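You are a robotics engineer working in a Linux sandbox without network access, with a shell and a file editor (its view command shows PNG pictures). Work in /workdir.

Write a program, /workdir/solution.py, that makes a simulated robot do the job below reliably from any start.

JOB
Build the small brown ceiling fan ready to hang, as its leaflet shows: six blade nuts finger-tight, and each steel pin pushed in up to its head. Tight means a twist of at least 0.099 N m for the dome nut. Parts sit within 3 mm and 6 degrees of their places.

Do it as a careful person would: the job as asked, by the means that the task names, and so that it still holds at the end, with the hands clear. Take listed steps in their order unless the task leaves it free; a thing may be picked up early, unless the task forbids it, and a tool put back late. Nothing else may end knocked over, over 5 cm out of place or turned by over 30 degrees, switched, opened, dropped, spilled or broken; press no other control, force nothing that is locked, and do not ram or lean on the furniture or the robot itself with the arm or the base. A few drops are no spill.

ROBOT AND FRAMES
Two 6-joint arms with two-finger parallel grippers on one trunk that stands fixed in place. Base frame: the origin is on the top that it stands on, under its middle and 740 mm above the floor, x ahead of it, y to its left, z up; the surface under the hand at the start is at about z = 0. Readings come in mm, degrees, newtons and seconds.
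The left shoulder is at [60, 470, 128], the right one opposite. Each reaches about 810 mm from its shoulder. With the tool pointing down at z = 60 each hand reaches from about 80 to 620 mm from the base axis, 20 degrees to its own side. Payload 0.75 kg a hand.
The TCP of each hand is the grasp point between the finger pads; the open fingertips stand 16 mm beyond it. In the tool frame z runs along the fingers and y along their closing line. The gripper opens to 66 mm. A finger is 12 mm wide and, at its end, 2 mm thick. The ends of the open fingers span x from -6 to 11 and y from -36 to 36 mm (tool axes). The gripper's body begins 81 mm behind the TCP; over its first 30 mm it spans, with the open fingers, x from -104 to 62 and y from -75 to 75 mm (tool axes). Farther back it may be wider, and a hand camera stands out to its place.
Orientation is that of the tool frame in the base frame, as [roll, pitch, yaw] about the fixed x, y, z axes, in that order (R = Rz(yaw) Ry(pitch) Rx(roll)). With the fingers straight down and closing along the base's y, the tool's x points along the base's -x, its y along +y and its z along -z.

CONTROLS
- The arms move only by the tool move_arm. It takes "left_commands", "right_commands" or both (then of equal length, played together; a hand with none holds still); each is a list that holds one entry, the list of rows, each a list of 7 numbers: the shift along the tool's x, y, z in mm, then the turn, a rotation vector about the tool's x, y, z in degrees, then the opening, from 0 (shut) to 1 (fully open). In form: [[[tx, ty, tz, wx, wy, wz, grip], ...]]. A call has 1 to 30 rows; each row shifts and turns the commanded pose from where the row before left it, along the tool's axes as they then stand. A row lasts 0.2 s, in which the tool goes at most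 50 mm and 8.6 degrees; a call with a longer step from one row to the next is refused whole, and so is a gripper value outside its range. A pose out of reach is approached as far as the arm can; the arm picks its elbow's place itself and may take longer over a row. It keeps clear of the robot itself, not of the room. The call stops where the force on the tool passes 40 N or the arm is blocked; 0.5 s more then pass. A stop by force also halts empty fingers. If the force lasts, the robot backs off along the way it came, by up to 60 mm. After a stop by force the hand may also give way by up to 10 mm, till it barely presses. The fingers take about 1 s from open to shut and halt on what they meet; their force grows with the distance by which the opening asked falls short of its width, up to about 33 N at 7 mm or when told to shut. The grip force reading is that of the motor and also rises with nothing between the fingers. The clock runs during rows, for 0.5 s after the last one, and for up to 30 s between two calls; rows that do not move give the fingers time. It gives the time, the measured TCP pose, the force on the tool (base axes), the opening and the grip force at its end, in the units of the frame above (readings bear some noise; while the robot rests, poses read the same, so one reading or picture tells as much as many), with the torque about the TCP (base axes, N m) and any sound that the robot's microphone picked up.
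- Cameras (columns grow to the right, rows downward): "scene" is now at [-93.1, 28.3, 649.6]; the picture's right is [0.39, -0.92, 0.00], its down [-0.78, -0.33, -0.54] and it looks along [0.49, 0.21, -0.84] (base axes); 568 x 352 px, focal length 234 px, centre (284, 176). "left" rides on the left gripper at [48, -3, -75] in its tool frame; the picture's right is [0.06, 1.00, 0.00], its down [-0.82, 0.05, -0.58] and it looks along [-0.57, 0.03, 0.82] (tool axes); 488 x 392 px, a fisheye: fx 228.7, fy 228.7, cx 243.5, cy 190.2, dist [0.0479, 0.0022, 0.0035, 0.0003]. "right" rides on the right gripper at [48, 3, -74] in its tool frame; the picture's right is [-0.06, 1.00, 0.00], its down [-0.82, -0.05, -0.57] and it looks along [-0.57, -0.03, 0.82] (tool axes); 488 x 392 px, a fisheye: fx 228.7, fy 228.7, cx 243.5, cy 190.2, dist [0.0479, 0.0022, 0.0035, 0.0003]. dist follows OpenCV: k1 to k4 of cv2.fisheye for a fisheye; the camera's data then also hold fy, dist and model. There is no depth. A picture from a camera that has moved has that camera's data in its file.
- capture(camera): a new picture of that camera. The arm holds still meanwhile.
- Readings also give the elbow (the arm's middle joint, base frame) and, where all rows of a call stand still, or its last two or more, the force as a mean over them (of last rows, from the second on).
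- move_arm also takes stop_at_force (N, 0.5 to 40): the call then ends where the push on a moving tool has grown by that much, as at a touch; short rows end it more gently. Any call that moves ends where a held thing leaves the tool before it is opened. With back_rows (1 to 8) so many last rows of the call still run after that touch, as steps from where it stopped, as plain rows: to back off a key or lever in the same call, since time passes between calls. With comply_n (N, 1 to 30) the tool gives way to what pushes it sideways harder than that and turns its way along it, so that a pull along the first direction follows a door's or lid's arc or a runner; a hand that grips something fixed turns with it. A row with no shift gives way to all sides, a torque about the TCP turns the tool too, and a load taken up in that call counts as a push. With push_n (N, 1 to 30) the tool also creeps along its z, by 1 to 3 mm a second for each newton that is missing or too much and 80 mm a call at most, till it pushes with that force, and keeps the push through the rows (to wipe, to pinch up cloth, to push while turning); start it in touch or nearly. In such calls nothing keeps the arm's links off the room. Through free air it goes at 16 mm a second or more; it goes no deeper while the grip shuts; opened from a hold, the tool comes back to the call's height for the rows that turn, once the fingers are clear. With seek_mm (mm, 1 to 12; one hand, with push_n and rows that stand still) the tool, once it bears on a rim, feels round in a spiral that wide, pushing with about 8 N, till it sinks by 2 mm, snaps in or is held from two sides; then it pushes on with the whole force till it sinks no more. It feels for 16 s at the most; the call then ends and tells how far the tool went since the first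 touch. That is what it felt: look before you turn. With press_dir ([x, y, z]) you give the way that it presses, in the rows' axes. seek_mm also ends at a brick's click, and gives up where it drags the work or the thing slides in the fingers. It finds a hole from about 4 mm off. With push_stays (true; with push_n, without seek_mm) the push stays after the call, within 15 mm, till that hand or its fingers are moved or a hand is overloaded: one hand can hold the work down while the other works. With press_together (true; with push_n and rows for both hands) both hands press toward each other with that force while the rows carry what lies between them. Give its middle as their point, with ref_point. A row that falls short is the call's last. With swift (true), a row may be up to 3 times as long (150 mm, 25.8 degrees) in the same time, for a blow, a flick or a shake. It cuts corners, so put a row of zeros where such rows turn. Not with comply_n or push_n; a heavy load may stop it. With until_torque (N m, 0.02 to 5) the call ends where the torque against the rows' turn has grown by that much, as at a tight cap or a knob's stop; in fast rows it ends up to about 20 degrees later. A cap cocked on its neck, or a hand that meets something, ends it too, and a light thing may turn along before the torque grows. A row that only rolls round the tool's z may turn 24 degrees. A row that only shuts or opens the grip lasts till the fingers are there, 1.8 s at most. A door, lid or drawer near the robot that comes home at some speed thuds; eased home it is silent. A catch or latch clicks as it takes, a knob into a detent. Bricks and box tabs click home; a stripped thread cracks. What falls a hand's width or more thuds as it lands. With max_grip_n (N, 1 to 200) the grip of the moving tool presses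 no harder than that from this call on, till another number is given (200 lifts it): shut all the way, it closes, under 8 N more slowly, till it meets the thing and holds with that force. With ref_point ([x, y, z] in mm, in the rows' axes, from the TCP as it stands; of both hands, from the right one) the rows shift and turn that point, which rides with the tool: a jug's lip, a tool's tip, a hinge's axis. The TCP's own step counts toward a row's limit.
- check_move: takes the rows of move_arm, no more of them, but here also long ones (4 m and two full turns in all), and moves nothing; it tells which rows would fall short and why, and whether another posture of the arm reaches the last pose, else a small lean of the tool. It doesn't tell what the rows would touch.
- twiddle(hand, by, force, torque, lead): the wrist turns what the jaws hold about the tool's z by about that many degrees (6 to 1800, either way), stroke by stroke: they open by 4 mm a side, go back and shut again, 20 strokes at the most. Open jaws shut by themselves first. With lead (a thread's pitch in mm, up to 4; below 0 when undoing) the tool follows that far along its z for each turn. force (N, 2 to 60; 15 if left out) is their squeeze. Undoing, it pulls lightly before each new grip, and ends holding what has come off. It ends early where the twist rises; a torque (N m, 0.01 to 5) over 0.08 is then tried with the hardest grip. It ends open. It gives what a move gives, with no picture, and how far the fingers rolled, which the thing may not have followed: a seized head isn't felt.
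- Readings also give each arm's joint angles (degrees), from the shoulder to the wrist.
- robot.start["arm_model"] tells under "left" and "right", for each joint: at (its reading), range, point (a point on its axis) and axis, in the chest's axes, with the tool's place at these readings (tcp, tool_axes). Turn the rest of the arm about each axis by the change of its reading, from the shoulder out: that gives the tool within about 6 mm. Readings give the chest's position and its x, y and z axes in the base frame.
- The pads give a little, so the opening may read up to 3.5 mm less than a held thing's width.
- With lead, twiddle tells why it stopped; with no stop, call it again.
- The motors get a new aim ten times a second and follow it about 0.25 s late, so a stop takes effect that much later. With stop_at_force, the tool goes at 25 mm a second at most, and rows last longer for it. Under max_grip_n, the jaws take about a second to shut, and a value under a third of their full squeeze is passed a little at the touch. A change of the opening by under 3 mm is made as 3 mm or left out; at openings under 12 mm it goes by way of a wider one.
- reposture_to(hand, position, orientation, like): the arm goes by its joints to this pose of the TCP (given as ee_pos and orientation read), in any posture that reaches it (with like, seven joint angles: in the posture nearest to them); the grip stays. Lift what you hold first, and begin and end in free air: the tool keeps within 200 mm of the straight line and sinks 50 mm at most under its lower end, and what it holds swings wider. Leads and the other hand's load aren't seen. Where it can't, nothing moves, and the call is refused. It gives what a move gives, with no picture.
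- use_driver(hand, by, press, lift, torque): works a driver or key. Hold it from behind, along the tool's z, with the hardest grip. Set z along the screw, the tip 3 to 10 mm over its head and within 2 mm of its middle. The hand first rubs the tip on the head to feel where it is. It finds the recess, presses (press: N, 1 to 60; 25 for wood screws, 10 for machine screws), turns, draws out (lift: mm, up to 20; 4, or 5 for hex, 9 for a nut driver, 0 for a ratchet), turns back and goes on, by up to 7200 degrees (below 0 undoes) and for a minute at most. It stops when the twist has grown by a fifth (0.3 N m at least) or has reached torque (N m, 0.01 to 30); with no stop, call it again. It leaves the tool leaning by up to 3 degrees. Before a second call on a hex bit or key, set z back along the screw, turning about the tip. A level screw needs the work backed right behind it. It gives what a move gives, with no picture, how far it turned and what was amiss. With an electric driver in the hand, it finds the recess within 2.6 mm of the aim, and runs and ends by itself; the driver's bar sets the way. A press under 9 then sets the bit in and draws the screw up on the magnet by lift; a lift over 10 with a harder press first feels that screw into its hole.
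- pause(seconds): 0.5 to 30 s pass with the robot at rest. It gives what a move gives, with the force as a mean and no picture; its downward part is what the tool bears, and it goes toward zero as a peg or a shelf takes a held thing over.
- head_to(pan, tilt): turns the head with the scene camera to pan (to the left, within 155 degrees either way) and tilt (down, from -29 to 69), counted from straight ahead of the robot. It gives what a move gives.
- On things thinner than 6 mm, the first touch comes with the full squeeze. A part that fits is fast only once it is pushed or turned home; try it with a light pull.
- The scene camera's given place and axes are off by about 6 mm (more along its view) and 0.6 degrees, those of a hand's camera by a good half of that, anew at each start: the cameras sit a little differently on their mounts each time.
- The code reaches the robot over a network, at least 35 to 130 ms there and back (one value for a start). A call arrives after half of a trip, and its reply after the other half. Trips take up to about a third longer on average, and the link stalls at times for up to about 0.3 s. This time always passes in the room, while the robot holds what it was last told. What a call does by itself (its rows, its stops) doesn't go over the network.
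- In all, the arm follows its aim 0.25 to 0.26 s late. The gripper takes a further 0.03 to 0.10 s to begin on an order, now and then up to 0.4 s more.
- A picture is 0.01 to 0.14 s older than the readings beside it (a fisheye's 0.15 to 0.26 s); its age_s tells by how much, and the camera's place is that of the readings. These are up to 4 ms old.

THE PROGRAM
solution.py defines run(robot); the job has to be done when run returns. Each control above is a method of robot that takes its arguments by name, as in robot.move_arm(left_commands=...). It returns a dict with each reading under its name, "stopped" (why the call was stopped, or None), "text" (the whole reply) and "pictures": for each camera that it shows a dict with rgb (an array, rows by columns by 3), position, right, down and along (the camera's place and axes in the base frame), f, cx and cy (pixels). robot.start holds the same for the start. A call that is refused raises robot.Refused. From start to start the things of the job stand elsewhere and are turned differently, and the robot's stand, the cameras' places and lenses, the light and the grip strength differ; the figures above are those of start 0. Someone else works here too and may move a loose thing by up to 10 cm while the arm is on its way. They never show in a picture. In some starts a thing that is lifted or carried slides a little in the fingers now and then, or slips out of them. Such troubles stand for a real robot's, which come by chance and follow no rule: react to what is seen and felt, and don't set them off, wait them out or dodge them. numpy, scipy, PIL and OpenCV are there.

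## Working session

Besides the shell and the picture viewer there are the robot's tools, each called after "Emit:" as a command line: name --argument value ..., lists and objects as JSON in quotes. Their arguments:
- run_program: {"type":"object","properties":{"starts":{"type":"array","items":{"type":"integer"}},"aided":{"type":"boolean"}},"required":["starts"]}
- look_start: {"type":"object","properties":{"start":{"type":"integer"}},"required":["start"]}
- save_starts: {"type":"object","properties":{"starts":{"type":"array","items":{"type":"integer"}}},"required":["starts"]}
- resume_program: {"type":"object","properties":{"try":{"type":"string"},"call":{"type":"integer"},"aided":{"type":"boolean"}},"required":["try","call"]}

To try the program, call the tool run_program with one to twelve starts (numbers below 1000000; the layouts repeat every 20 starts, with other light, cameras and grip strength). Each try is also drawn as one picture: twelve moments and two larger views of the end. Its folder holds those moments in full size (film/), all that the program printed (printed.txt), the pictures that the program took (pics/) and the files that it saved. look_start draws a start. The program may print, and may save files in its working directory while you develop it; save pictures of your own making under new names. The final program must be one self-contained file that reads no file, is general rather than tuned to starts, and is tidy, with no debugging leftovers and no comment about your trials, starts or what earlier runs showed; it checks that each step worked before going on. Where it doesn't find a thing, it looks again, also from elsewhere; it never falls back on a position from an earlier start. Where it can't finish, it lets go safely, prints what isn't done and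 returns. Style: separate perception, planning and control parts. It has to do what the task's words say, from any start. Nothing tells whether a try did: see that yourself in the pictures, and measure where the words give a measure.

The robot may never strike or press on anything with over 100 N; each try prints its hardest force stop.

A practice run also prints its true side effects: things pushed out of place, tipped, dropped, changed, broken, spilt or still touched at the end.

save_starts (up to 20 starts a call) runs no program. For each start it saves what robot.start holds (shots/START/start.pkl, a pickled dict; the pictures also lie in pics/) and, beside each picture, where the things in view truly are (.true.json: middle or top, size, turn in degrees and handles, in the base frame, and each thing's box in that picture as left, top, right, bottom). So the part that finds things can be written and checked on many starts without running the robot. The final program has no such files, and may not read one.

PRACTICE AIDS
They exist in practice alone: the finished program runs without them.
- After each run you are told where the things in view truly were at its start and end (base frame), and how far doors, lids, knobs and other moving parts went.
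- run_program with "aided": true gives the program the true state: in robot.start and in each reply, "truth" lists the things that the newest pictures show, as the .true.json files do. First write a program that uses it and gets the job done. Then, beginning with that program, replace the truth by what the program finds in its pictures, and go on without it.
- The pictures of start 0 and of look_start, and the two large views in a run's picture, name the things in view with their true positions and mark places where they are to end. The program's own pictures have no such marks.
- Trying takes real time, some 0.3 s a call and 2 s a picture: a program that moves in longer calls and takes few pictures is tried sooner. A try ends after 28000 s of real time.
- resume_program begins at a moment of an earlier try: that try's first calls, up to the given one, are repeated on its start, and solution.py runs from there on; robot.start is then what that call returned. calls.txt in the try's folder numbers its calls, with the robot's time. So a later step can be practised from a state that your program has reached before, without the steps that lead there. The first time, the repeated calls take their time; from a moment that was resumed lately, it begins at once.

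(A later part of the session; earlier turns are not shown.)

```bash
cd /workdir; cat src/k_job.py
```

```text
# ======================================================================================
# The job: the leaflet's steps, each checked before the next
# ======================================================================================

STROKE, PITCH, NUT_OPENING, LIGHT_GRIP, FIRM_GRIP = 300.0, 1.25, 25.0, 6, 24
LEAST_TWIST, AIMED_TWIST = 0.135, 0.17
PATIENCE = 3600.0
MAST = [Lump(drum((46, 95), (46, 230)), 100), Lump(drum((20, 230), (20, 335)), 100)]


def is_home(width):
    """Whether the opening of a pinch is that of a host with a pin's head against it."""
    return PINCHED - 3.5 < width < PINCHED + 1.1


class Fetching(Handling):
    """Gets parts into the left hand, and moves those aside that would be in the way or out of its reach."""

    def __init__(self, robot):
        super().__init__(robot)
        self.open_joints, self.berth = [joint for joint, _ in BLADE_JOINTS], []

    def persist(self, step, *arguments, tries=9):
        """Do a step, and after a trouble clear up and do it again, now and then with a fresh grasp.

        Once the clock has passed the seconds of patience, no step is tried again.
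        """
        for attempt in range(tries):
            try:
                self.find_lost()
                return step(*arguments)
            except (Trouble, self.robot.Refused) as trouble:
                print(f"trouble: {trouble}")
                if attempt == tries - 1 or self.left.reply["t"] > PATIENCE:
                    raise Trouble(str(trouble))
                if isinstance(trouble, Missing):
                    self.forget(trouble.thing)
                for arm in (self.left, self.right):
                    if not arm.at_home:
                        self.withdraw(arm)
                    if arm.hold and attempt % 3 == 2:
                        arm.hold.mounts = False

    def find_lost(self):
        while self.lost:
            thing = self.lost.pop()
            self.search(thing.kind, thing.middle)
            self.go_home(self.right)

    def shadow(self, joints, droops=(0, 10)):
        """The lumps that blades will fill, level or drooping, with some room round them."""
        poses = [self.motor.T @ joint.seat @ shift(2, y) @ turn(y=droop)
                 for joint in joints for y in (-3, 3) for droop in droops]
        return [(lump, T) for T in poses for lump in BLADE.lumps]

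    def outlook(self, kind, joints):
        """What may stand in the hand's way by the time a part is wanted: some blades, and the parts on the rod."""
        mast = [(lump, self.motor.T) for lump in MAST if kind not in (BLADE, NUT, ROD)]
        return mast + (self.shadow(joints, [0]) if kind is not BLADE else [])

    def plan(self, arm, thing, ends):
        start = Place(thing.T, thing.kind.period)
        return plan_transfer(arm.planner, thing.kind, start, ends, self.room.obstacles([thing]), arm.q)

    def holds(self, thing, obstacles):
        """Pairs of an arm and a stance in which it can take a part."""
        return ((arm, s) for arm in (self.left, self.right) for s in ways_to_take(arm.planner, thing, obstacles, arm.q))

    def handy(self, kind, spot, obstacles):
        """Whether the left hand could take a part from a spot in a good grasp for mounting it."""
        grasps = [grasp for grasp in GRASPS[kind] if grasp.mounts and grasp.cost < 0.4]
        return any(stances_at(self.left.planner, kind, [Place(spot.T, kind.period)], obstacles, self.left.q, grasps))

    def choose_berth(self):
        """Pick the spot at which the right hand can lay a blade down for the left one."""
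        room, fan = self.room, self.shadow(self.open_joints)
        lumps = room.fixtures + room.boards + room.holders + lumps_of([self.motor]) + fan
        right, obstacles, self.berth = self.right, Obstacles(lumps), room.fixtures
        for spot in itertools.islice(free_spots(BLADE, np.eye(4), lumps, self.motor.T[:3, 3] * (0.5, 0, 0)), 30):
            if (best_stance(right.planner, BLADE, [spot], GRASPS[BLADE][0], obstacles, right.q)
                    and self.handy(BLADE, spot, obstacles)):
                self.berth = [(lump, spot.T) for lump in BLADE.lumps]
                return

    def move_to(self, thing, holds, spots):
        """Take a part to the first of the spots that one of the holds allows. Tells whether there was one."""
        obstacles = self.room.obstacles([thing])
        for spot in spots if holds else ():
            options = [(first.cost + last.cost + 2 * (arm is self.right), arm) for arm, first in holds
                       for last in stances_at(arm.planner, thing.kind, [spot], obstacles, arm.q, [first.grasp])]
            if options:
                self.relocate(min(options, key=lambda option: option[0])[1], thing, spot)
                return True
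        return False

    def park(self, thing, depth=0):
        """Move a part to a free spot from which the left arm can take it, and stand it up if it has fallen.

        A fallen part may have to be turned round as it lies first, or what keeps the hands off it moved away.
        """
        room, kind, arm = self.room, thing.kind, self.left
        holds = list(self.holds(thing, room.obstacles([thing])))
        lumps = self.taken_room(thing) + lumps_of([thing] if kind is not BLADE else [])
        later = room.obstacles([thing], self.outlook(kind, self.open_joints))
        best, *fallen = bare_rests(kind)

        def handy_spots():
            spots = itertools.islice(free_spots(kind, best, lumps, thing.T[:3, 3]), 40)
            return (spot for spot in spots if self.handy(kind, spot, later))

        if self.move_to(thing, holds, handy_spots()):
            return
        if holds and fallen and tilt_of(thing.T) > 30:
            grasps = [s.grasp for s in stances_at(arm.planner, kind, list(handy_spots()), later, arm.q)]
            rest = min(fallen, key=lambda T: np.abs(np.abs(T[2, :3]) - np.abs(thing.T[2, :3])).sum())
            spots = itertools.islice(free_spots(kind, rest, lumps, thing.T[:3, 3]), 250)
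            if self.move_to(thing, holds, (spot for spot in spots
                                           if any(stances_at(arm.planner, kind, [spot], later, arm.q, grasps)))):
                return
        others = sorted((t for t in room.loose() if t is not thing), key=lambda t: distance(t.T, thing.T))
        for rank, other in enumerate(others if depth < 2 else []):
            if holds:
                hinders = kind is BLADE and other.kind is not BLADE and Obstacles(self.berth).gap_to(other) < 12
            else:
                hinders = rank < 5 and any(self.holds(thing, room.obstacles([thing, other])))
            if hinders:
                return self.park(other, depth + 1)
        self.shove(thing)

    def shove(self, thing):
        """Push a part that no grasp helps with into the open, and look where it has got to."""
        for length, arm in itertools.product((60, 30), (self.left, self.right)):
            plan = plan_shove(arm.planner, thing, self.room.obstacles([thing]), length)
            if plan:
                break
        else:
            raise Trouble(f"no way to move the {thing.kind.name} aside")
        tool, way = plan
        if arm is self.right:
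            self.call_right_arm()
        arm.open_to(0)
        self.go_to(arm, tool @ shift(z=-APPROACH))
        arm.line(tool, 6, touching=True, stop_at_force=20)
        arm.line(moved(tool, way), 4, touching=True, stop_at_force=18)
        thing.T = moved(thing.T, 0.9 * (arm.tool - tool)[:3, 3] * (1, 1, 0))
        for back in (0, APPROACH):
            arm.line(tool @ shift(z=-back), 6, touching=True)
        self.forget(thing)
        self.find_lost()

    def taken_room(self, thing):
        """The lumps among which a part has to be laid down. The berth is kept for blades that are out of reach."""
        room = self.room
        berth = self.berth if thing.kind is not BLADE and room.loose(BLADE) else []
        return (room.fixtures + room.boards + room.holders + lumps_of(room.others(thing))
                + self.shadow(self.open_joints) + berth)

    def relocate(self, arm, thing, spot):
        if arm is self.right:
            self.call_right_arm()
        plan = self.plan(arm, thing, [spot])
        if not plan:
            raise Trouble(f"no way to move the {thing.kind.name} aside")
        self.take(arm, thing, plan[0])
        self.put(arm, plan[1])
        self.go_home(self.right)

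    def put_down(self, arm):
        """Lay whatever a hand holds on a free spot."""
        room, thing = self.room, arm.hold.thing
        lumps, obstacles = self.taken_room(thing), room.obstacles([thing])
        for rest in bare_rests(thing.kind):
            for spot in itertools.islice(free_spots(thing.kind, rest, lumps, thing.T[:3, 3]), 60):
                stance = best_stance(arm.planner, thing.kind, [spot], arm.hold.grasp, obstacles, arm.q)
                if stance:
                    return self.put(arm, stance)
        raise Trouble(f"no room to put the {thing.kind.name} down")

    def empty_hands(self):
        for arm in (self.right, self.left):
            if arm.hold:
                self.put_down(arm)
            self.go_home(self.right)

    def clear_for(self, joint):
        """Move aside what a blade would cover."""
        self.empty_hands()
        room, shadow = self.room, Obstacles(self.shadow([joint]))

        def covered(thing):
            gap = shadow.gap_to(thing)
            later = room.obstacles(room.loose(), self.outlook(thing.kind, [joint]))
            return gap < 8 or gap < 120 and not any(ways_to_take(self.left.planner, thing, later, self.left.q))

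        for _ in range(len(room.things)):
            thing = next((t for t in room.loose() if t.kind is not BLADE and covered(t)), None)
            if not thing:
                return
            self.park(thing)

    def fetch(self, joint, host):
        """Take a part for a joint. Gives its seat in the host's frame, turned as the hand can best reach it."""
        arm, kind, ends = self.left, joint.kind, [joint.place(host)]

        def turned_seat(stance):
            return joint.seat @ pose(R=(inv(ends[0].T) @ stance.T)[:3, :3])

        if arm.hold and arm.hold.thing.kind is kind and arm.hold.mounts:
            stance = best_stance(arm.planner, kind, ends, arm.hold.grasp, self.room.obstacles([arm.hold.thing]), arm.q)
            if stance:
                return turned_seat(stance)
        self.empty_hands()
        for _ in range(5):
            things = self.room.loose(kind) or self.search(kind)
            if not things:
                raise Trouble(f"no {kind.name} is to be found")
            covered = Obstacles(self.shadow(self.open_joints) or self.room.fixtures)
            things.sort(key=covered.gap_to if kind is NUT else lambda t: np.linalg.norm(t.middle - arm.chain.shoulder))
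            for thing in things:
                if kind is ROD and tilt_of(thing.T) < 10:
                    self.find_holes(thing)
                plan = self.plan(arm, thing, ends)
                if plan:
                    self.take(arm, thing, plan[0])
                    return turned_seat(plan[1])
            self.park(things[0])
        raise Trouble(f"no way to fetch the {kind.name}")

    def find_holes(self, rod):
        """Look at the standing rod from several sides to tell which way its cross holes run."""
        views = [self.look_at(self.left, apply(rod.T, (0, 0, 60)), 150, ranked(yaw, 45)) for yaw in (-125, -65)]
        rod.T = drilled(rod.T, ROD_BORES, [view for view in views if view], range(0, 180, 2))


class Assembly(Fetching):
    """Builds the fan."""

    def __init__(self, robot):
        super().__init__(robot)
        self.seated, self.done, self.friction = {}, [], [0.065]

    def host_of(self, joint):
        return next(t for t in self.room.things if t.fitted and t.kind is joint.host)

    def seat(self, joint, thing, proud=0.0):
        """Count a part as one of the fan's."""
        host, A = self.host_of(joint), carried(inv(joint.seat))
        thing.T = host.T @ moved(joint.seat, proud * joint.way)
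        thing.fitted, thing.play = True, joint.play + A @ host.play @ A.T
        self.seated[joint] = thing

    def measure(self, joint, view, seen):
        """Where a part sits, from its seat on the host as seen and in the seat's axes; None if it does not show."""
        thing, seat, way = self.seated[joint], seen @ joint.seat, joint.seat[:3, :3].T @ joint.way
        near, far = (joint.play + np.diag(np.r_[s * way, 0, 0, spin * (joint.period == 180)] ** 2)
                     for s, spin in ((1.5, 2), (8, 12)))
        guess = seat @ inv(self.host_of(joint).T @ joint.seat) @ thing.T
        found = fit_near_or_far(thing.kind.mesh, guess, near, far, view, blockers_of(self.room.others(thing)))
        return difference(seat, found.T) if convincing(found, thing.kind) else None

    def inspect(self, joint):
        """Measure a part, from further sides if need be. One that shows from none counts as missing."""
        arm, host = self.left, self.host_of(joint)
        for side in (joint.side, (-40, 45), (-100, 30)):
            target = apply(host.T @ joint.seat, (0, 0, 12))
            view = self.look_at(arm, target, 130, ranked(*side)) if side else arm.look()
            off = view and self.measure(joint, view, self.see_host(host, view))
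            if off is not None:
                return off
        raise Missing(self.seated.pop(joint))

    def reseat(self, joint, off, short=-2.5):
        """Take hold of a part that sits proud or turned, and bring it that near to its seat."""
        arm, thing, host = self.left, self.seated[joint], self.host_of(joint)
        thing.T = nudged(host.T @ joint.seat, off)
        place, obstacles = joint.place(host, 3), self.room.obstacles([thing])
        place.T = thing.T
        stances = [best_stance(arm.planner, thing.kind, [place], grasp, obstacles, arm.q, carrying=False)
                   for grasp in GRASPS[thing.kind] if grasp.mounts]
        if not any(stances):
            raise Trouble(f"the {thing.kind.name} cannot be reached to set it right")
        stance = min(filter(None, stances), key=lambda s: s.cost + s.grasp.cost)
        goal = host.T @ joint.seat @ inv(thing.T) @ stance.T
        self.take(arm, thing, stance)
        try:
            arm.line(pose(thing.T[:3, 3], goal[:3, :3]) @ inv(arm.hold.T), 3, touching=True)
            self.advance(arm, goal, unit(place.way), short)
        finally:
            self.let_go(arm)
            self.seat(joint, thing, max(short, 0))

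    def bring(self, joint):
        """Fetch a part and put it on. One that slips from the fingers on the way in may have dropped into place."""
        arm, host = self.left, self.host_of(joint)
        seat = self.fetch(joint, host)
        thing = arm.hold.thing
        try:
            (self.insert_pin if joint.kind is PIN else self.insert)(arm, joint, host, seat)
        except Missing:
            if np.linalg.norm((thing.T - host.T @ seat)[:3, 3]) > joint.depth + 1:
                raise
        except Jammed:
            self.line_up_holes(host)
            raise
        self.let_go(arm)
        self.seat(joint, thing, joint.depth - PIN_INSIDE if joint.kind is PIN else 0)

    def set_right(self, joint):
        """See that a part is down on its seat and, where its turn matters, square."""
        for attempt in range(4):
            off = self.inspect(joint)
            proud = joint.seat[:3, :3] @ off[:3] @ joint.way
            twist = abs(off[5]) if joint.period == 180 else 0
            if proud < {ROD: 2.5, SHACKLE: 2.5, REEL: 3.5}.get(joint.kind, 5.5) + 0.5 * attempt and twist < 4 + attempt:
                return self.seat(joint, self.seated[joint])
            self.reseat(joint, off)
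        raise Trouble(f"the {joint.kind.name} does not sit in its place")

    def line_up_holes(self, host):
        """Lay the pin aside, and set right the parts that it has to pass."""
        self.empty_hands()
        if host.kind is ROD:
            self.find_holes(host)
            host.T = host.T @ turn(z=180 * (host.T[:3, 0] @ self.motor.T[:3, 0] < 0))
        for joint in [joint for joint in self.seated if joint.kind in (host.kind, REEL)]:
            self.set_right(joint)

    def pinch(self, bore, attitude, edge, wide, turning):
        """Close the fingertips on a pin's head and on the far side of its host. Gives the opening that is left.

        The far finger stays where it is and backs the host, so the fan is not pushed over. A good hold is then turned
        by that angle. The tilted pads twist the host, so the turn first goes that much beyond, which takes the twist
        out of the play of the parts below.
        """
        arm = self.left
        tool = pinching(bore, attitude, edge, wide)
        arm.line(tool @ shift(z=-8), 8)
        arm.settle(tool @ shift(z=-8), FINGERTIP * EZ, -tool[:3, 2], 1.0)
        arm.line(tool, 3)
        arm.settle(tool, FINGERTIP * EZ, bore[:3, 1], 0.7, slack=0.5)
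        for width in np.arange(FULL_OPENING - 7, PINCHED - 5, -5):
            arm.grip = width / FULL_OPENING
            arm.line(pinching(bore, attitude, edge, max(width - 2, PINCHED)), 3, touching=True, max_grip_n=200)
            if arm.width > width + 2.5:
                break
        width, held = arm.open_to(arm.width - 6), arm.tool
        askew = wrap(heading(tool[:3, 1]) - heading(bore[:3, 1]), 180)
        for share in (0.75, -0.25) if is_home(width) else ():
            arm.line(turned(held, turning + share * askew, bore[:3, 3]), 3, touching=True)
        arm.open_to(width + 18)
        arm.line(arm.tool @ shift(z=-APPROACH), 8)
        return width

    def press_home(self, joint):
        """Pinch a pin till it is seen to be in, with its host square. Tells whether it needed any pinch.

        The fingertips must take its head but let its point pass, which the opening shows. A pin that stands far out
        lets its head hang, so the fingers reach deeper for it.
        """
        arm, pin, host = self.left, self.seated[joint], self.host_of(joint)
        height, edge, pinched = shift(z=joint.seat[2, 3]), PINCH_EDGE, False
        for attempt in range(7):
            attitude = pinch_attitude(arm.planner, host.T @ height, joint.lean, self.room.obstacles([pin]))
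            arm.grip = 1.0
            self.go_to(arm, pinching(host.T @ height, attitude, edge + APPROACH, PINCH_WIDE))
            view = arm.look()
            seen = self.see_host(host, view)
            off = self.measure(joint, view, seen)
            twist = difference(host.T, seen)[5] if host.kind is SHACKLE else 0
            proud = (0 if pinched else PIN_LENGTH - PIN_INSIDE) if off is None else -off[2]
            if proud < 1.4 + 0.2 * attempt and abs(twist) < 3.4 + 0.3 * attempt:
                self.seat(joint, pin)
                return attempt > 0
            if proud > 23.5:
                self.reseat(joint, off, 10)
                continue
            bore, skew = pose((seen @ height)[:3, 3], host.T[:3, :3]), twist
            if off is not None:
                skew = np.clip(heading(apply(inv(bore) @ seen @ joint.seat, off[:3])) - 90, -15, 15)
            hanging, wide = proud > 17.5, max(PINCH_WIDE, 2 * proud + 14)
            width = self.pinch(bore @ turn(z=skew), attitude, edge - 3 * hanging, wide, -skew)
            pinched = is_home(width)
            if pinched:
                self.seat(joint, pin)
            elif width < PINCHED and off is None:
                self.inspect(joint)
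            edge += 1.5 * np.sign(width - PINCHED) * (not pinched and not hanging)
        raise Trouble("the pin does not go in up to its head")

    def mount(self, joint):
        if joint not in self.seated:
            self.bring(joint)
        return (self.press_home if joint.kind is PIN else self.set_right)(joint)

    def set_nut(self, joint, goal):
        """Lower the held nut onto its stud. Tells whether the hand has kept its line on the way down."""
        arm = self.left
        self.poise(arm, goal, (joint.depth + 2.5) * EZ, joint.tip, 0.55)
        self.advance(arm, goal, EZ, joint.depth - 4.5)
        return np.linalg.norm((arm.hold.thing.T - goal)[:2, 3]) < 1.4

    def turn_in(self, joint):
        """Give the held nut a first turn, seen from two opposite sides. Gives its place from its seat.

        A nut that is cocked on its stud drags the motor round; then the turn ends early and gives None.
        """
        arm, nut, views = self.left, self.left.hold.thing, []
        for angle in (STROKE - 180, 180):
            before = self.motor.T
            arm.roll(angle, rest=1)
            view = arm.look()
            self.see_held(arm, view)
            to_motor = inv(self.see_fan(view))
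            if abs(difference(before, self.motor.T)[5]) > 2.5:
                return None
            view.T = to_motor @ view.T
            views.append(view)
        blockers = apply(inv(self.motor.T), blockers_of(self.room.others(nut)))
        found = fit(NUT.mesh, [on_table(to_motor @ nut.T, 1.2, 2, 1.5, 1.5)], views, blockers)
        return (found.T - joint.seat)[:3, 3]

    def start_nut(self, joint):
        """Set a nut on its stud with the wrist wound back, and see that it takes to the thread."""
        arm, motor = self.left, self.motor
        seat = self.fetch(joint, motor)
        nut = arm.hold.thing
        seat = seat @ turn(z=arm.chain.solve(motor.T @ seat @ inv(arm.hold.T))[5] + STROKE / 2)
        for attempt in range(6):
            arm.open_to(0, max_grip_n=FIRM_GRIP)
            goal = self.align(arm, joint, motor, seat) @ seat
            if self.set_nut(joint, goal):
                wound, off = arm.q[5], self.turn_in(joint)
                limits = (1.3 + 0.1 * attempt, joint.depth - 0.8 + 0.12 * attempt)
                if off is not None and np.linalg.norm(off[:2]) < limits[0] and off[2] < limits[1]:
                    arm.carry(None)
                    self.seat(joint, nut, joint.depth - 3)
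                    return arm.relax()
                arm.roll(wound - 15 - arm.q[5])
            self.back_off(arm, joint, goal, EZ)
        arm.hold.mounts = False
        raise Trouble("the nut does not take to its stud")

    def sight_nut(self, joint):
        """Look at a nut from between the open fingers. Gives its seat, turned as the nut is, and its height over it."""
        arm, nut = self.left, self.seated[joint]
        over = pose(nut.T[:3, 3] + (FINGERTIP + 8) * EZ, pointing())
        if distance(arm.tool, over) > 15:
            over = over @ turn(z=-STROKE / 2 - arm.chain.solve(over)[5])
            arm.grip = NUT_OPENING / FULL_OPENING
            self.go_to(arm, moved(over, APPROACH * EZ))
            arm.line(moved(over, 6 * EZ), 8)
        height = (nut.T - self.motor.T @ joint.seat)[2, 3]
        for angle in (0, 90, 180):
            arm.roll(angle - STROKE / 2 - arm.q[5], NUT_OPENING, rest=1)
            view = arm.look()
            seat = self.see_fan(view) @ joint.seat
            guesses = [on_table(moved(seat, height * EZ) @ turn(z=yaw), 0.5, 6, 2.0, 0.5) for yaw in range(0, 60, 15)]
            found = fit(NUT.mesh, guesses, [view], blockers_of(self.room.others(nut)))
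            if convincing(found, NUT) and found.contrast > 0.25:
                break
        else:
            raise Missing(self.seated.pop(joint))
        height = max(0.0, (found.T - seat)[2, 3])
        nut.T = moved(self.motor.T @ joint.seat, height * EZ)
        return pose((*found.T[:2, 3], seat[2, 3]), level(found.T)[:3, :3]), height

    def close_in(self, seat, tips, pad):
        """Bring the open fingers beside a nut's flats, with their tips that high over the seat."""
        arm = self.left
        yaw = heading(-arm.tool[:3, 0])
        yaw += wrap(heading(seat[:3, 0]) - yaw, NUT.period) if pad else 0
        tool = pose(apply(seat, tips * EZ), pointing(yaw)) @ shift(-pad, 0, -FINGERTIP)
        if pad:
            arm.line(moved(tool, 2.5 * EZ), 3)
        arm.settle(tool, FINGERTIP * EZ, EZ, 0.7, slack=0.3)
        arm.relax()

    def run_down(self, joint, seat, height):
        """Give a nut some long, light strokes. Tells whether it has met the blade."""
        arm, nut = self.left, self.seated[joint]
        self.close_in(seat, max(height + 1.7, 4.9), 0)
        for stroke in range(3):
            if stroke:
                arm.roll(-STROKE / 2 - arm.q[5], NUT_OPENING - 4)
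                self.friction.append(-arm.twist)
            pace = dict(rate=24, until_torque=0.08) if height > 3 else dict(rate=12, until_torque=0.04)
            stopped = arm.roll(STROKE / 2 - arm.q[5], 0, max_grip_n=LIGHT_GRIP, **pace)
            height = max(0.0, height - PITCH * (arm.q[5] + STROKE / 2) / 360)
            nut.T = moved(self.motor.T @ joint.seat, height * EZ)
            if stopped:
                return True
        return False

    def tighten(self, joint, seat):
        """Grip a nut hard and turn it in small steps. Tells whether it became tight."""
        arm, nut = self.left, self.seated[joint]
        self.close_in(seat, 2.8, 4)
        width, twists = arm.open_to(0, max_grip_n=200), [0.0, 0.0]
        for _ in range(18):
            arm.roll(2.5, rest=2)
            twists.append(arm.twist - np.median(self.friction))
            width = min(width, arm.width)
            if np.mean(twists[-3:]) > AIMED_TWIST or arm.width > width + 0.7:
                break
        nut.T = pose((self.motor.T @ joint.seat)[:3, 3], level(arm.tool)[:3, :3])
        arm.relax()
        arm.open_to(NUT_OPENING)
        return np.convolve(twists, np.ones(3) / 3, "valid").max() > LEAST_TWIST

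    def screw_on(self, joint):
        if joint not in self.seated:
            self.start_nut(joint)
        arm, met = self.left, self.seated[joint].firm
        for _ in range(12):
            seat, height = self.sight_nut(joint)
            if met and height < 3 and self.tighten(joint, seat):
                self.seated[joint].firm = True
                return arm.line(moved(arm.tool, APPROACH * EZ), 9)
            met = self.run_down(joint, seat, height)
        raise Trouble("the nut does not become tight")

    def check_blade(self, joint):
        """See that a blade lies level under its nuts."""
        blade, seat = self.seated[joint], self.motor.T @ joint.seat
        view = self.look_at(self.left, apply(seat, (60, 0, 0)), 220, ranked(heading(seat[:3, 0]) + 90, 15))
        seen = self.see_fan(view) @ joint.seat
        found = fit(BLADE.mesh, [(seen, joint.play)], [view], blockers_of(self.room.others(blade)))
        off = difference(seen, found.T)
        if not convincing(found, BLADE) or np.linalg.norm(off[3:]) > 5:
            raise Trouble("the blade does not lie level")
        blade.T, blade.firm = nudged(self.motor.T @ joint.seat, off), True

    def fix_blade(self, joint, nuts):
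        self.persist(self.clear_for, joint)
        self.persist(self.mount, joint)
        self.open_joints.remove(joint)
        blade = self.seated[joint]
        blade.T = blade.T @ shift(x=14) @ turn(y=9) @ shift(x=-14)
        for nut in nuts + nuts[:1]:
            self.persist(self.screw_on, nut)
            self.seat(joint, blade)
        self.persist(self.check_blade, joint)
        self.done += [joint, *nuts]

    def check_pins(self, first, second):
        """Work on one of the shackle's pins may ease the other out. See to them in turn till one needs nothing."""
        for joint in (first, second) * 2:
            if not self.mount(joint):
                return

    def build(self):
        self.persist(self.survey, tries=3)
        self.choose_berth()
        for joint, nuts in BLADE_JOINTS:
            self.fix_blade(joint, nuts)
        for joint in HANGER_JOINTS:
            self.persist(self.mount, joint)
            self.done.append(joint)
        self.persist(self.check_pins, HANGER_JOINTS[-3], HANGER_JOINTS[-1], tries=3)

    def finish(self):
        """Leave the hands empty and clear of the work."""
        for step in (self.empty_hands, lambda: self.go_home(self.left)):
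            try:
                self.persist(step, tries=2)
            except Trouble as trouble:
                print(f"could not clear the hands: {trouble}")


def run(robot):
    job = Assembly(robot)
    try:
        job.build()
    except Trouble as trouble:
        joints = [j for joint, nuts in BLADE_JOINTS for j in (joint, *nuts)] + HANGER_JOINTS
        print(f"Stopped, as {trouble}. Not done:", ", ".join(j.kind.name for j in joints if j not in job.done))
    job.finish()
```

```bash
cd /workdir; cat src/j_handling.py
```

```text
# ======================================================================================
# Control: taking, carrying and leaving parts under the eye of the hand's camera
# ======================================================================================

PADS = shift(4, 0, 8)
TRIALS = ((0, 0), (0, 0), (1.4, 0), (-1.4, 0), (2.9, 0), (-2.9, 0), (0, 1.3), (0, -1.3), (4.4, 0), (-4.4, 0))
PIN_INSIDE, PIN_DROOP = 24.0, 0.5
MOUTH_PROBES = ((0, 1.7), (0, -1.5), (-1.8, 0.6), (1.8, 0.6), (0, 3.2))
BORE_PROBES = ((-1.8, 0), (1.8, 0), (0, 1.8), (0, -1.8), (-3.2, 0), (3.2, 0))


class Missing(Trouble):
    """A part is not where it was thought to be."""

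    def __init__(self, thing):
        super().__init__(f"the {thing.kind.name} is not where it was")
        self.thing = thing


class Jammed(Trouble):
    """A pin does not pass, so the holes may be out of line."""


class Hold:
    """A part in the fingers: its pose in the tool's axes with the doubt about it, and the opening that it makes."""

    def __init__(self, thing, grasp, seen, width):
        self.thing, self.grasp, self.width, self.mounts = thing, grasp, width, grasp.mounts
        slid = difference(PADS, seen @ grasp.T @ PADS) * (1, 0, 1, 0, 1, 0)
        self.T = nudged(PADS, slid) @ inv(PADS) @ inv(grasp.T)
        self.pivot = 0.3 if thing.kind is NUT else 1.0
        self.C = spread([0.8, 0.5, 0.8, 0.8, 2.5 * self.pivot, 3 if thing.kind is ROD else 1], PADS, self.T)

    @property
    def skin(self):
        return apply(self.T, self.thing.kind.skin)

    @property
    def slid(self):
        """How the part has shifted and turned between the pads, from where the grasp should have it."""
        return difference(PADS, self.T @ self.grasp.T @ PADS)


def fit_near_or_far(mesh, T, near, far, view, blockers=None):
    """A fit within the near covariance, unless one within the far covariance is clearly better."""
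    found = fit(mesh, [(T, near)], [view], blockers)
    if found.support < 0.8:
        other = fit(mesh, [(T, far)], [view], blockers, keep=3)
        if other.score > found.score + 0.07 and other.count > 0.75 * found.count:
            return other
    return found


def convincing(found, kind):
    return found.support > 0.55 * kind.clarity and found.count > 20


class Handling(Workshop):
    """Moves parts about."""

    def go_to(self, arm, tool):
        q = arm.planner.posture(tool)
        if q is None:
            raise Trouble("a pose is out of reach")
        self.move(arm, q)

    def see_loose(self, thing, view, doubt=2.5):
        """Fit a resting part near where it is thought to be."""
        round_ = not thing.kind.period and abs(thing.T[2, 2]) > 0.99
        guesses = [on_table(thing.T, doubt, 0.1 if round_ else 4)]
        found = fit(thing.kind.mesh, guesses, [view], blockers_of(self.room.others(thing)))
        if convincing(found, thing.kind) and found.support + 0.5 * found.contrast > 0.75 * thing.kind.clarity:
            thing.T = found.T
        elif not thing.confirmed:
            raise Missing(thing)
        thing.confirmed = False

    def see_held(self, arm, view):
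        hold, tool = arm.hold, arm.tool
        self.feel_held(arm)
        near = hold.C + spread([0.3, 0.05, 0.3, 0.1, hold.pivot, 0.1], PADS, hold.T)
        far = hold.C + spread([3, 0.3, 4, 0.5, 2.5 if hold.thing.kind is PIN else 7, 1], PADS, hold.T)
        far[2, 2] += 10 ** 2 * (hold.thing.kind is ROD)
        blockers = blockers_of(self.room.others(hold.thing))
        found = fit_near_or_far(hold.thing.kind.mesh, tool @ hold.T, near, far, view, blockers)
        if found.support > 0.45 * hold.thing.kind.clarity:
            hold.T, hold.C = inv(tool) @ found.T, found.C
        hold.thing.T = tool @ hold.T

    @staticmethod
    def feel_held(arm):
        hold = arm.hold
        hold.thing.T = arm.tool @ hold.T
        if arm.width < hold.width - min(3.0, 0.8 * hold.width):
            raise Missing(hold.thing)

    def see_fan(self, view):
        """Follow the fan over the table. Gives the motor's pose as it seems here, with the arm's own errors."""
        firm, motor = [t for t in self.room.things if t.firm], self.motor.T
        error = spread([0.5] * 3 + [0.15] * 3, view.T, motor)
        near, far = (error + spread([s, s, 0, 0, 0, s]) for s in (1.2, 5))
        mesh = sum((t.kind.mesh.at(inv(motor) @ t.T) for t in firm), Mesh())
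        found = fit_near_or_far(mesh, motor, near, far, view, blockers_of(self.room.others(*firm)))
        if not convincing(found, MOTOR) or found.count < 60:
            return motor
        change = level(found.T) @ inv(motor)
        for thing in self.room.things:
            if thing.fitted:
                thing.T = change @ thing.T
        return found.T

    def see_host(self, host, view):
        """The pose of a part of the fan as it seems here."""
        guess = self.see_fan(view) @ inv(self.motor.T) @ host.T
        if host.firm:
            return guess
        C = host.play + spread([0.7] * 3 + [0.15] * 3, view.T, guess)
        found = fit(host.kind.mesh, [(guess, C)], [view], blockers_of(self.room.others(host)))
        return found.T if convincing(found, host.kind) else guess

    def take(self, arm, thing, stance):
        """Grasp a part. A resting one is sighted from close by first, and lifted afterwards.

        The table is mapped by the left arm, so where the right one sees a part a little off, it is that arm which errs.
        """
        grasp, turning, before = stance.grasp, inv(thing.T) @ stance.T, thing.T
        arm.grip = grasp.opening / FULL_OPENING
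        self.go_to(arm, moved(stance.tool, stance.back))
        if not thing.fitted:
            self.see_loose(thing, arm.look(), 2.5 if arm is self.left else 4)
            off = apply(before, grasp.point) - apply(thing.T, grasp.point)
            if arm is self.right and np.linalg.norm(off) < 12:
                arm.calibration.base, thing.T = moved(arm.calibration.base, off), moved(thing.T, off)
            elif np.linalg.norm(off) > 7:
                raise Trouble(f"the {thing.kind.name} has moved")
        tool, back = thing.T @ turning @ grasp.T, unit(stance.back)
        arm.line(moved(tool, stance.back / 2), 9, rest=0)
        arm.line(moved(tool, 4 * back), 7)
        arm.settle(moved(tool, 4 * back), (0, 0, 12), back, 0.6)
        arm.line(moved(arm.tool, back * ((tool - arm.tool)[:3, 3] @ back)), 3, touching=True)
        if thing.kind is NUT and grasp.mounts and abs(difference(tool, arm.tool)[0]) > 0.8:
            arm.settle(moved(tool, 0.7 * back), (0, 0, 12), back, 0.6, tries=3)
        width = arm.open_to(0, max_grip_n=SQUEEZE.get(thing.kind, 200))
        if not max(grasp.width - 3.5, 0.3 * grasp.width) < width < grasp.width + 1:
            arm.open_to(grasp.opening)
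            raise Missing(thing)
        thing.T = thing.T @ turning
        arm.carry(Hold(thing, grasp, inv(arm.tool) @ thing.T, width))
        if not thing.fitted:
            arm.line(moved(arm.tool, stance.way), 8)
            self.see_held(arm, arm.look())

    def put(self, arm, stance):
        """Lay the held part on the table; squarely even if it has slid in the fingers, where the hand has the room."""
        thing = arm.hold.thing
        self.go_to(arm, moved(stance.tool, stance.way))
        self.see_held(arm, arm.look())
        tool = stance.T @ inv(arm.hold.T)
        if arm.planner.least_gap([moved(tool, stance.way), tool], self.room.obstacles([thing]), arm.width) < -1.5:
            tool = stance.tool
        lowest = min(apply(tool, hand_skin(arm.width)[0])[:, 2].min() - 1.5, apply(tool, arm.hold.skin)[:, 2].min())
        goal = moved(tool @ arm.hold.T, -lowest * EZ)
        arm.line(moved(goal, 0.3 * stance.way) @ inv(arm.hold.T), 8, rest=0)
        arm.line(moved(goal, 5 * EZ) @ inv(arm.hold.T), 4)
        self.advance(arm, goal, EZ, -1)
        self.let_go(arm, stance.back)
        thing.T = moved(stance.T, (thing.T - stance.T)[:3, 3] * (1, 1, 0))
        self.see_loose(thing, arm.look())

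    def align(self, arm, joint, host, seat):
        """Hold the part at the joint's peek, as pictures show it and its host. Gives the host's pose."""
        hold = arm.hold

        def tool(T):
            return T @ pose(joint.peek) @ seat @ inv(hold.T)

        def make_sure():
            last = host.T @ moved(seat, joint.short * joint.way) @ inv(hold.T)
            gap = arm.planner.least_gap([last], self.room.obstacles([hold.thing]), arm.width)
            cocked = joint.kind is NUT and (np.abs(hold.slid) > (2, 2, 3.5, 6, 6, 20)).any()
            if gap < -4 or cocked or arm.width < 0.6 * hold.grasp.width:
                hold.mounts = False
                raise Trouble(f"the {joint.kind.name} has slid in the fingers")

        make_sure()
        self.go_to(arm, tool(host.T))
        for _ in range(3):
            view = arm.look()
            self.see_held(arm, view)
            make_sure()
            seen = self.see_host(host, view)
            aim = moved(tool(host.T), ((seen - host.T) @ seat)[:3, 3])
            step = difference(arm.tool, aim)
            if np.linalg.norm(step[:3]) < 6 and np.linalg.norm(step[3:]) < 4:
                break
            arm.line(aim)
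        return seen

    @staticmethod
    def poise(arm, goal, way, point, within=0.6):
        """Stop the held part short of its place by that way, with a point of it exactly in line."""
        tool = moved(goal, way) @ inv(arm.hold.T)
        arm.line(moved(tool, 6 * unit(way)), 9, rest=0, touching=True)
        arm.line(tool, 4)
        arm.settle(tool, apply(arm.hold.T, point), way, within)

    def advance(self, arm, goal, way, short):
        """Go straight on against a way till the held part is that short of its place. Gives the distance left."""
        left = self.left_to(arm, goal, way)
        guard = {"stop_at_force": 24} if left > short + 12 else {}
        arm.line(moved(arm.tool, way * (short - left)), 3 if abs(left - short) < 20 else 5, touching=True, **guard)
        return self.left_to(arm, goal, way)

    def left_to(self, arm, goal, way):
        self.feel_held(arm)
        return (arm.hold.thing.T - goal)[:3, 3] @ way

    def back_off(self, arm, joint, goal, way):
        arm.relax()
        self.advance(arm, goal, way, joint.peek @ joint.way)

    def insert(self, arm, joint, host, seat):
        """Slide the held part onto its seat, in stages. Where it does not go in, back off and aim anew.

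        Pictures tell least about depth, so the further trials stray farthest along the camera's line of sight.
        """
        way = host.T[:3, :3] @ joint.way
        across = unit(np.cross(way, arm.tool[:3, 1]))
        stages = [(joint.depth - 6, 3.3)] + [(joint.depth - 15, 5)] * (joint.depth > 20)
        stages.append((-2.5, min(10, joint.depth / 2.3)))
        for a, b in TRIALS:
            seen = self.align(arm, joint, host, seat)
            goal = moved(seen @ seat, a * across + b * np.cross(way, across))
            self.poise(arm, goal, (joint.depth + 3) * way, joint.tip)
            for short, allowance in stages:
                self.advance(arm, goal, way, short)
                self.see_held(arm, arm.look())
                if (apply(arm.hold.thing.T, joint.tip) - apply(goal, joint.tip)) @ way > short + allowance:
                    break
            else:
                return
            self.back_off(arm, joint, goal, way)
        raise Trouble(f"the {joint.kind.name} does not go in")

    def see_rocking(self, view, bore, guess, sway):
        """Fit the parts round a pin's bore as one body, which may have rocked that far. Gives the bore's pose."""
        near = [t for t in self.room.things if t.fitted and np.linalg.norm(t.middle - bore[:3, 3]) < 125]
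        mesh = sum((t.kind.mesh.at(inv(bore) @ t.T) for t in near), Mesh())
        foot = self.motor.T @ shift(z=60)
        rocking = np.degrees(sway / distance(foot, bore))
        C = spread([0.8, 0.5 + 0.4 * sway, 0.2, rocking, 0.2, 1], foot, bore)
        C += spread([0.3] * 3 + [0.1] * 3, view.T, bore)
        return fit(mesh, [(guess, C)], [view], blockers_of(self.room.others(*near)), keep=3).T

    def insert_pin(self, arm, joint, host, seat):
        """Set the held pin into its hole, deep enough to stay there.

        The host shows poorly from behind the pin, so the aim keeps near to where the motor puts the hole.
        """
        way, height = host.T[:3, :3] @ joint.way, shift(z=seat[2, 3])
        for _ in range(3):
            seen = self.align(arm, joint, host, seat)
            off = difference(host.T @ height, seen @ height)
            if abs(off[5]) > 14:
                break
            bore = nudged(host.T @ height, np.clip(off, -1.2, 1.2) * (0.8, 0.5, 0.5, 0, 0, 0))
            goal, mouth = (moved(bore @ turn(z=s * off[5]) @ inv(height) @ seat, PIN_DROOP * EZ) for s in (0, 0.6))
            mouth[:3, :3] = goal[:3, :3]
            self.poise(arm, mouth, (joint.depth + 3) * way, joint.tip)
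            upright = self.see_rocking(arm.look(), host.T @ height, bore, 1.5)
            if self.feed_pin(arm, host.T @ height, upright, mouth, goal):
                return
            self.back_off(arm, joint, goal, way)
        raise Jammed("the pin does not go in")

    def feed_pin(self, arm, bore, upright, mouth, goal):
        """Work the held pin in at the mouth, then along the bore's proper line, which turns a twisted host back.

        The fan rocks under a light push, so each step counts only as far as the fan has not given way to it. The pin
        wriggles so as not to jam, and where it makes no headway it probes beside its line. Tells whether it got in.
        """
        across, way = bore[:3, 0], bore[:3, 1]
        probes, aside, deepest, wriggle = {False: list(MOUTH_PROBES), True: list(BORE_PROBES)}, np.zeros(3), 2.0, 1.2

        def go(line, left, lift=0.0, rest=0):
            arm.line(moved(line, aside + left * way + lift * EZ) @ inv(arm.hold.T), 3, rest=rest, touching=True)

        self.advance(arm, mouth, way, PIN_LENGTH - 6.5)
        for _ in range(16):
            left = self.left_to(arm, goal, way)
            rocked = self.see_rocking(arm.look(), bore, moved(upright, -3 * way), 4)
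            sway = max((upright - rocked)[:3, 3] @ way, 0)
            inside = PIN_LENGTH - left - sway
            entered = bool(inside > 3.5)
            if sway > 2.5:
                left = self.advance(arm, goal, way, left + sway - 1)
                wriggle = min(wriggle + 0.9 * entered, 4)
            if inside > PIN_INSIDE - 3.5:
                return True
            if inside > deepest + 1.5:
                lefts = np.linspace(left, max(left - 10, PIN_LENGTH - PIN_INSIDE), 4)[1:]
                for step, lift in zip(lefts, (wriggle, -wriggle, 0)):
                    go(goal, step, lift, rest=int(lift == 0))
                deepest = inside
            elif probes[entered]:
                a, b = probes[entered].pop(0)
                aside = a * across + b * EZ
                go(goal if entered else mouth, PIN_LENGTH - inside + 1.5, rest=1)
                go(goal if entered else mouth, PIN_LENGTH - inside - 6.5, rest=1)
            else:
                break
        return False

    @staticmethod
    def let_go(arm, back=None):
        hold = arm.hold
        hold.thing.T = arm.tool @ hold.T
        arm.carry(None)
        arm.relax()
        arm.open_to(hold.grasp.opening)
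        arm.line(arm.tool @ shift(z=-APPROACH) if back is None else moved(arm.tool, back), 8)

    def withdraw(self, arm):
        """After a trouble, take the hand out from among the parts by the freest straight way."""
        if arm.hold:
            arm.open_to(0)
            try:
                self.feel_held(arm)
            except Missing:
                self.forget(arm.hold.thing)
                arm.hold = None
        arm.carry(arm.hold)
        obstacles, tool = self.room.obstacles([arm.hold and arm.hold.thing]), arm.tool
        load = arm.hold and arm.hold.skin

        def room(way):
            postures = [arm.planner.posture(moved(tool, s * way)) for s in (0.25, 0.5, 1)]
            return sum(-99 if q is None else arm.planner.gap(q, obstacles, arm.width, load) for q in postures)

        arm.relax()
        ways = [APPROACH * unit(way) for way in (EZ, -tool[:3, 2], EZ - tool[:3, 2])] + [0 * EZ]
        if arm.hold and arm.hold.thing.kind is PIN:
            ways.append(-APPROACH * arm.hold.thing.T[:3, 2])
        arm.line(moved(tool, max(ways[::-1], key=room)), 6, touching=True)

    def forget(self, thing):
        if thing in self.room.things:
            self.room.things.remove(thing)
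            self.lost.append(thing)
```

```bash
cd /workdir; grep -n "mount blade#3" runs/035_start74/log.txt; L=$(grep -n "mount blade#3" runs/035_start74/log.txt | head -1 | cut -d: -f1); sed -n "$((L-5)),$((L+90))p" runs/035_start74/log.txt | cut -c1-200; ls runs/035_start74
```

```text
234:> mount blade#3  @356
308:> mount blade#3  @469
421:> mount blade#3  @573
543:> mount blade#3  @686
549:> mount blade#3  @691
687:> mount blade#3  @816
693:> mount blade#3  @821
826:> mount blade#3  @938
832:> mount blade#3  @943
< screw_on False
== done nut#1  call 354  t 716  cpu 60  wall {'reposture_to': 4, 'move_arm': 653, 'capture': 115}
> check_blade blade#0  @354
   #356 see_fan s0.86 n608 c0.65  moved(tool axes) [-0.08  0.3  -0.06 -0.   -0.06 -0.1 ]
   #356 check_blade s0.88 n664 c0.62  moved(tool axes) [-1.05  1.33 -0.42  0.59  0.68  0.64]
> mount blade#3  @356
> park blade(367,-115,8)  @356
> call_right_arm   @356
> true_heading right [ 392.43 -249.36    8.25]  @368
   #370 true_heading s0.82 n627 c0.52  moved(tool axes) [-0.37  0.97  1.35 -0.21  0.03 -0.09]
> take right blade(367,-115,8) lean0/h0  @370
   #372 see_loose s0.71 n665 c0.66  moved(tool axes) [ 0.72 -0.04  0.81 -0.29 -0.28  0.03]
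   settle 1 calls -> 0.54
   #379 see_held s0.76 n454 c0.65  moved(tool axes) [-0.21 -0.19  0.25  0.21  0.1  -0.68]
   #379 see_held+far s0.75 n456 c0.63  moved(tool axes) [-0.21 -0.18  0.26  0.17  0.17 -0.67]
   @379 held tool [ 310.91 -118.41   59.74] width 21.2 gripF 33.4 F [1.3, 0.9, -4.8] Tq [0.14, 0.0, -0.05] bias [ 0.   -0.04 -0.1   0.    0.11  0.  ]
     hold [-0.36 -0.24 -2.27  0.19 -0.37 -0.68]
> put right lean0/h0  @379
   #381 see_held s0.76 n456 c0.61  moved(tool axes) [ 0.01 -0.   -0.07 -0.07 -0.14 -0.01]
   #381 see_held+far s0.77 n454 c0.63  moved(tool axes) [ 0.03  0.25 -1.43 -1.14  0.33  0.11]
> advance right  [0. 0. 1.] -1.00  @383
< advance -0.46
   @384  tool [181.92 -91.1   17.08] width 21.2 gripF 32.8 F [0.1, 0.9, 2.6] Tq [-0.12, -0.07, -0.05] bias [-0.1  -0.04 -0.22 -0.04  0.17 -0.05]
   #388 see_loose s0.77 n648 c0.65  moved(tool axes) [-0.33  0.08 -0.65  0.18  0.09  0.58]
> take left blade(238,-91,8) lean9/h0  @389
   #391 see_loose s0.85 n664 c0.72  moved(tool axes) [ 0.62 -1.81 -0.13 -0.3  -0.    0.17]
   settle 2 calls -> 0.55
   #399 see_held s0.44 n428 c0.43  moved(tool axes) [ 1.99  0.19  3.5  -0.33 -4.32 -0.58]
   #399 see_held+far s0.63 n427 c0.57  moved(tool axes) [ 3.2   0.3  11.4   0.14  2.77 -0.84]
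   @399 held tool [178.91 -93.42  59.35] width 21.2 gripF 33.0 F [0.3, -1.5, -5.0] Tq [-0.12, -0.12, 0.01] bias [ 0.   -0.22  0.13  0.   -0.02  0.02]
     hold [ 2.02  0.36  7.9   0.14  2.32 -0.86]
> insert left blade#3 motor(332,146,69)   @399
> align left blade#3 motor(332,146,69)   @399
   #402 see_held s0.11 n428 c0.02  moved(tool axes) [-0.29  0.04 -0.53  0.11  0.4   0.09]
   #402 see_held+far s0.31 n399 c0.15  moved(tool axes) [-3.31  0.34 -7.45 -0.76  2.58  0.48]
   #402 see_fan s0.70 n68 c0.75  moved(tool axes) [0.25 0.14 0.35 0.08 0.02 0.26]
   #402 see_fan+far s0.70 n68 c0.73  moved(tool axes) [0.22 0.16 0.38 0.11 0.01 0.27]
   settle 0 calls -> 0.13
> advance left  [0. 0. 1.] 10.50  @404
< advance 10.93
   @405  tool [389.09  40.34 111.3 ] width 21.2 gripF 32.9 F [0.6, -0.3, 2.1] Tq [0.1, 0.12, 0.0] bias [ 0.08 -0.24  0.09 -0.06  0.07  0.19]
   #406 see_held s0.17 n428 c0.05  moved(tool axes) [ 0.78 -0.01 -0.41 -0.04 -0.89  0.08]
   #406 see_held+far s0.37 n373 c0.42  moved(tool axes) [-1.1   0.01 -4.6   0.1   8.97  0.76]
> advance left  [0. 0. 1.] -2.50  @406
   #407 move_arm: stopped in row 5 (left hand): the held thing left the tool; the commanded pose is now the measured one
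> set_right blade#3  @410
> inspect blade#3  @410
   #411 see_fan s0.54 n47 c0.49  moved(tool axes) [-0.04 -0.6   0.08  0.06 -0.    0.27]
   #411 see_fan+far s0.57 n46 c0.49  moved(tool axes) [-0.19 -5.2   0.1   0.6  -0.06  2.47]
> measure blade#3    @411
   #411 measure s0.09 n566 c0.01  moved(tool axes) [ 1.71 -2.82 -0.56 -1.71 -1.76  0.67]
   #411 measure+far s0.19 n623 c0.07  moved(tool axes) [-7.09 -1.33 -9.59 -0.26  3.41  1.64]
   #415 see_fan s0.73 n130 c0.15  moved(tool axes) [ 0.68 -0.37 -0.09 -0.    0.07  0.11]
   #415 see_fan+far s0.71 n131 c0.14  moved(tool axes) [ 0.46 -0.29  0.09 -0.16  0.1  -0.12]
> measure blade#3    @415
   #415 measure s0.25 n552 c0.14  moved(tool axes) [-3.12 -4.27 -0.05 -4.5   2.66  4.31]
   #415 measure+far s0.25 n549 c0.12  moved(tool axes) [-3.05 -4.19  0.15 -4.31  2.74  4.25]
   #418 see_fan s0.75 n251 c0.33  moved(tool axes) [ 0.62  1.05 -0.22 -0.14 -0.02 -0.51]
   #418 see_fan+far s0.75 n251 c0.34  moved(tool axes) [ 0.63  1.05 -0.2  -0.13  0.01 -0.51]
> measure blade#3    @418
   #418 measure s0.16 n343 c0.03  moved(tool axes) [ 1.81  0.4   3.06  0.47 -0.49 -3.19]
   #418 measure+far s0.33 n174 c0.36  moved(tool axes) [ 4.38 -2.36 12.43 -2.48 -0.52 -0.12]
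trouble: the blade is not where it was
> withdraw left  @418
> search blade [418.06 -10.72  80.25]  @420
detect blade 
detect blade 
detect blade 
detect blade 
detect blade 
detect blade 
detect blade 
> call_right_arm   @451
detect blade 
detect blade 
detect blade 
detect blade 
detect blade 
detect blade 
> mount blade#3  @469
> park blade(392,-249,8)  @469
> call_right_arm   @469
> take right blade(392,-249,8) lean0/h13  @470
   #472 see_loose s0.73 n675 c0.65  moved(tool axes) [-0.71 -0.49  0.49 -0.57 -0.03  0.04]
   settle 1 calls -> 0.56
   #479 see_held s0.76 n455 c0.66  moved(tool axes) [-0.24 -0.11 -0.47 -0.12  0.13 -0.84]
   #479 see_held+far s0.76 n454 c0.66  moved(tool axes) [-0.23 -0.12 -0.49 -0.12  0.13 -0.85]
   @479 held tool [ 338.07 -265.36   59.78] width 21.2 gripF 33.0 F [0.9, 1.1, -4.8] Tq [0.03, -0.03, 0.03] bias [ 0.   -0.07 -0.12  0.    0.19  0.  ]
     hold [-0.33 -0.22 -2.48 -0.14 -0.13 -0.84]
> put right lean0/h0  @479
   #481 see_held s0.75 n455 c0.61  moved(tool axes) [-0.11 -0.02  0.09  0.02 -0.13 -0.03]
   #481 see_held+far s0.75 n454 c0.63  moved(tool axes) [-0.07  0.21 -1.05 -1.02  0.42  0.09]
> advance right  [0. 0. 1.] -1.00  @483
< advance -0.16
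   @484  tool [184.03 -89.01  17.41] width 21.2 gripF 32.9 F [-0.9, -1.8, 8.6] Tq [-0.12, 0.13, -0.02] bias [ 0.   -0.37  0.27  0.01 -0.02 -0.19]
   #488 see_loose s0.72 n664 c0.64  moved(tool axes) [-0.01 -0.49 -1.17 -0.24  0.08  0.58]
calls.txt
ck_092.pkl
ck_154.pkl
ck_224.pkl
ck_339.pkl
ck_354.pkl
dbg_096.jpg
dbg_158.jpg
dbg_229.jpg
dbg_293.jpg
dbg_344.jpg
dbg_356.jpg
dbg_418.jpg
dbg_525.jpg
dbg_592.jpg
dbg_647.jpg
dbg_711.jpg
dbg_768.jpg
dbg_832.jpg
dbg_886.jpg
film
film.png
follow.pkl
log.pkl
log.txt
pics
printed.txt
solution.py
```

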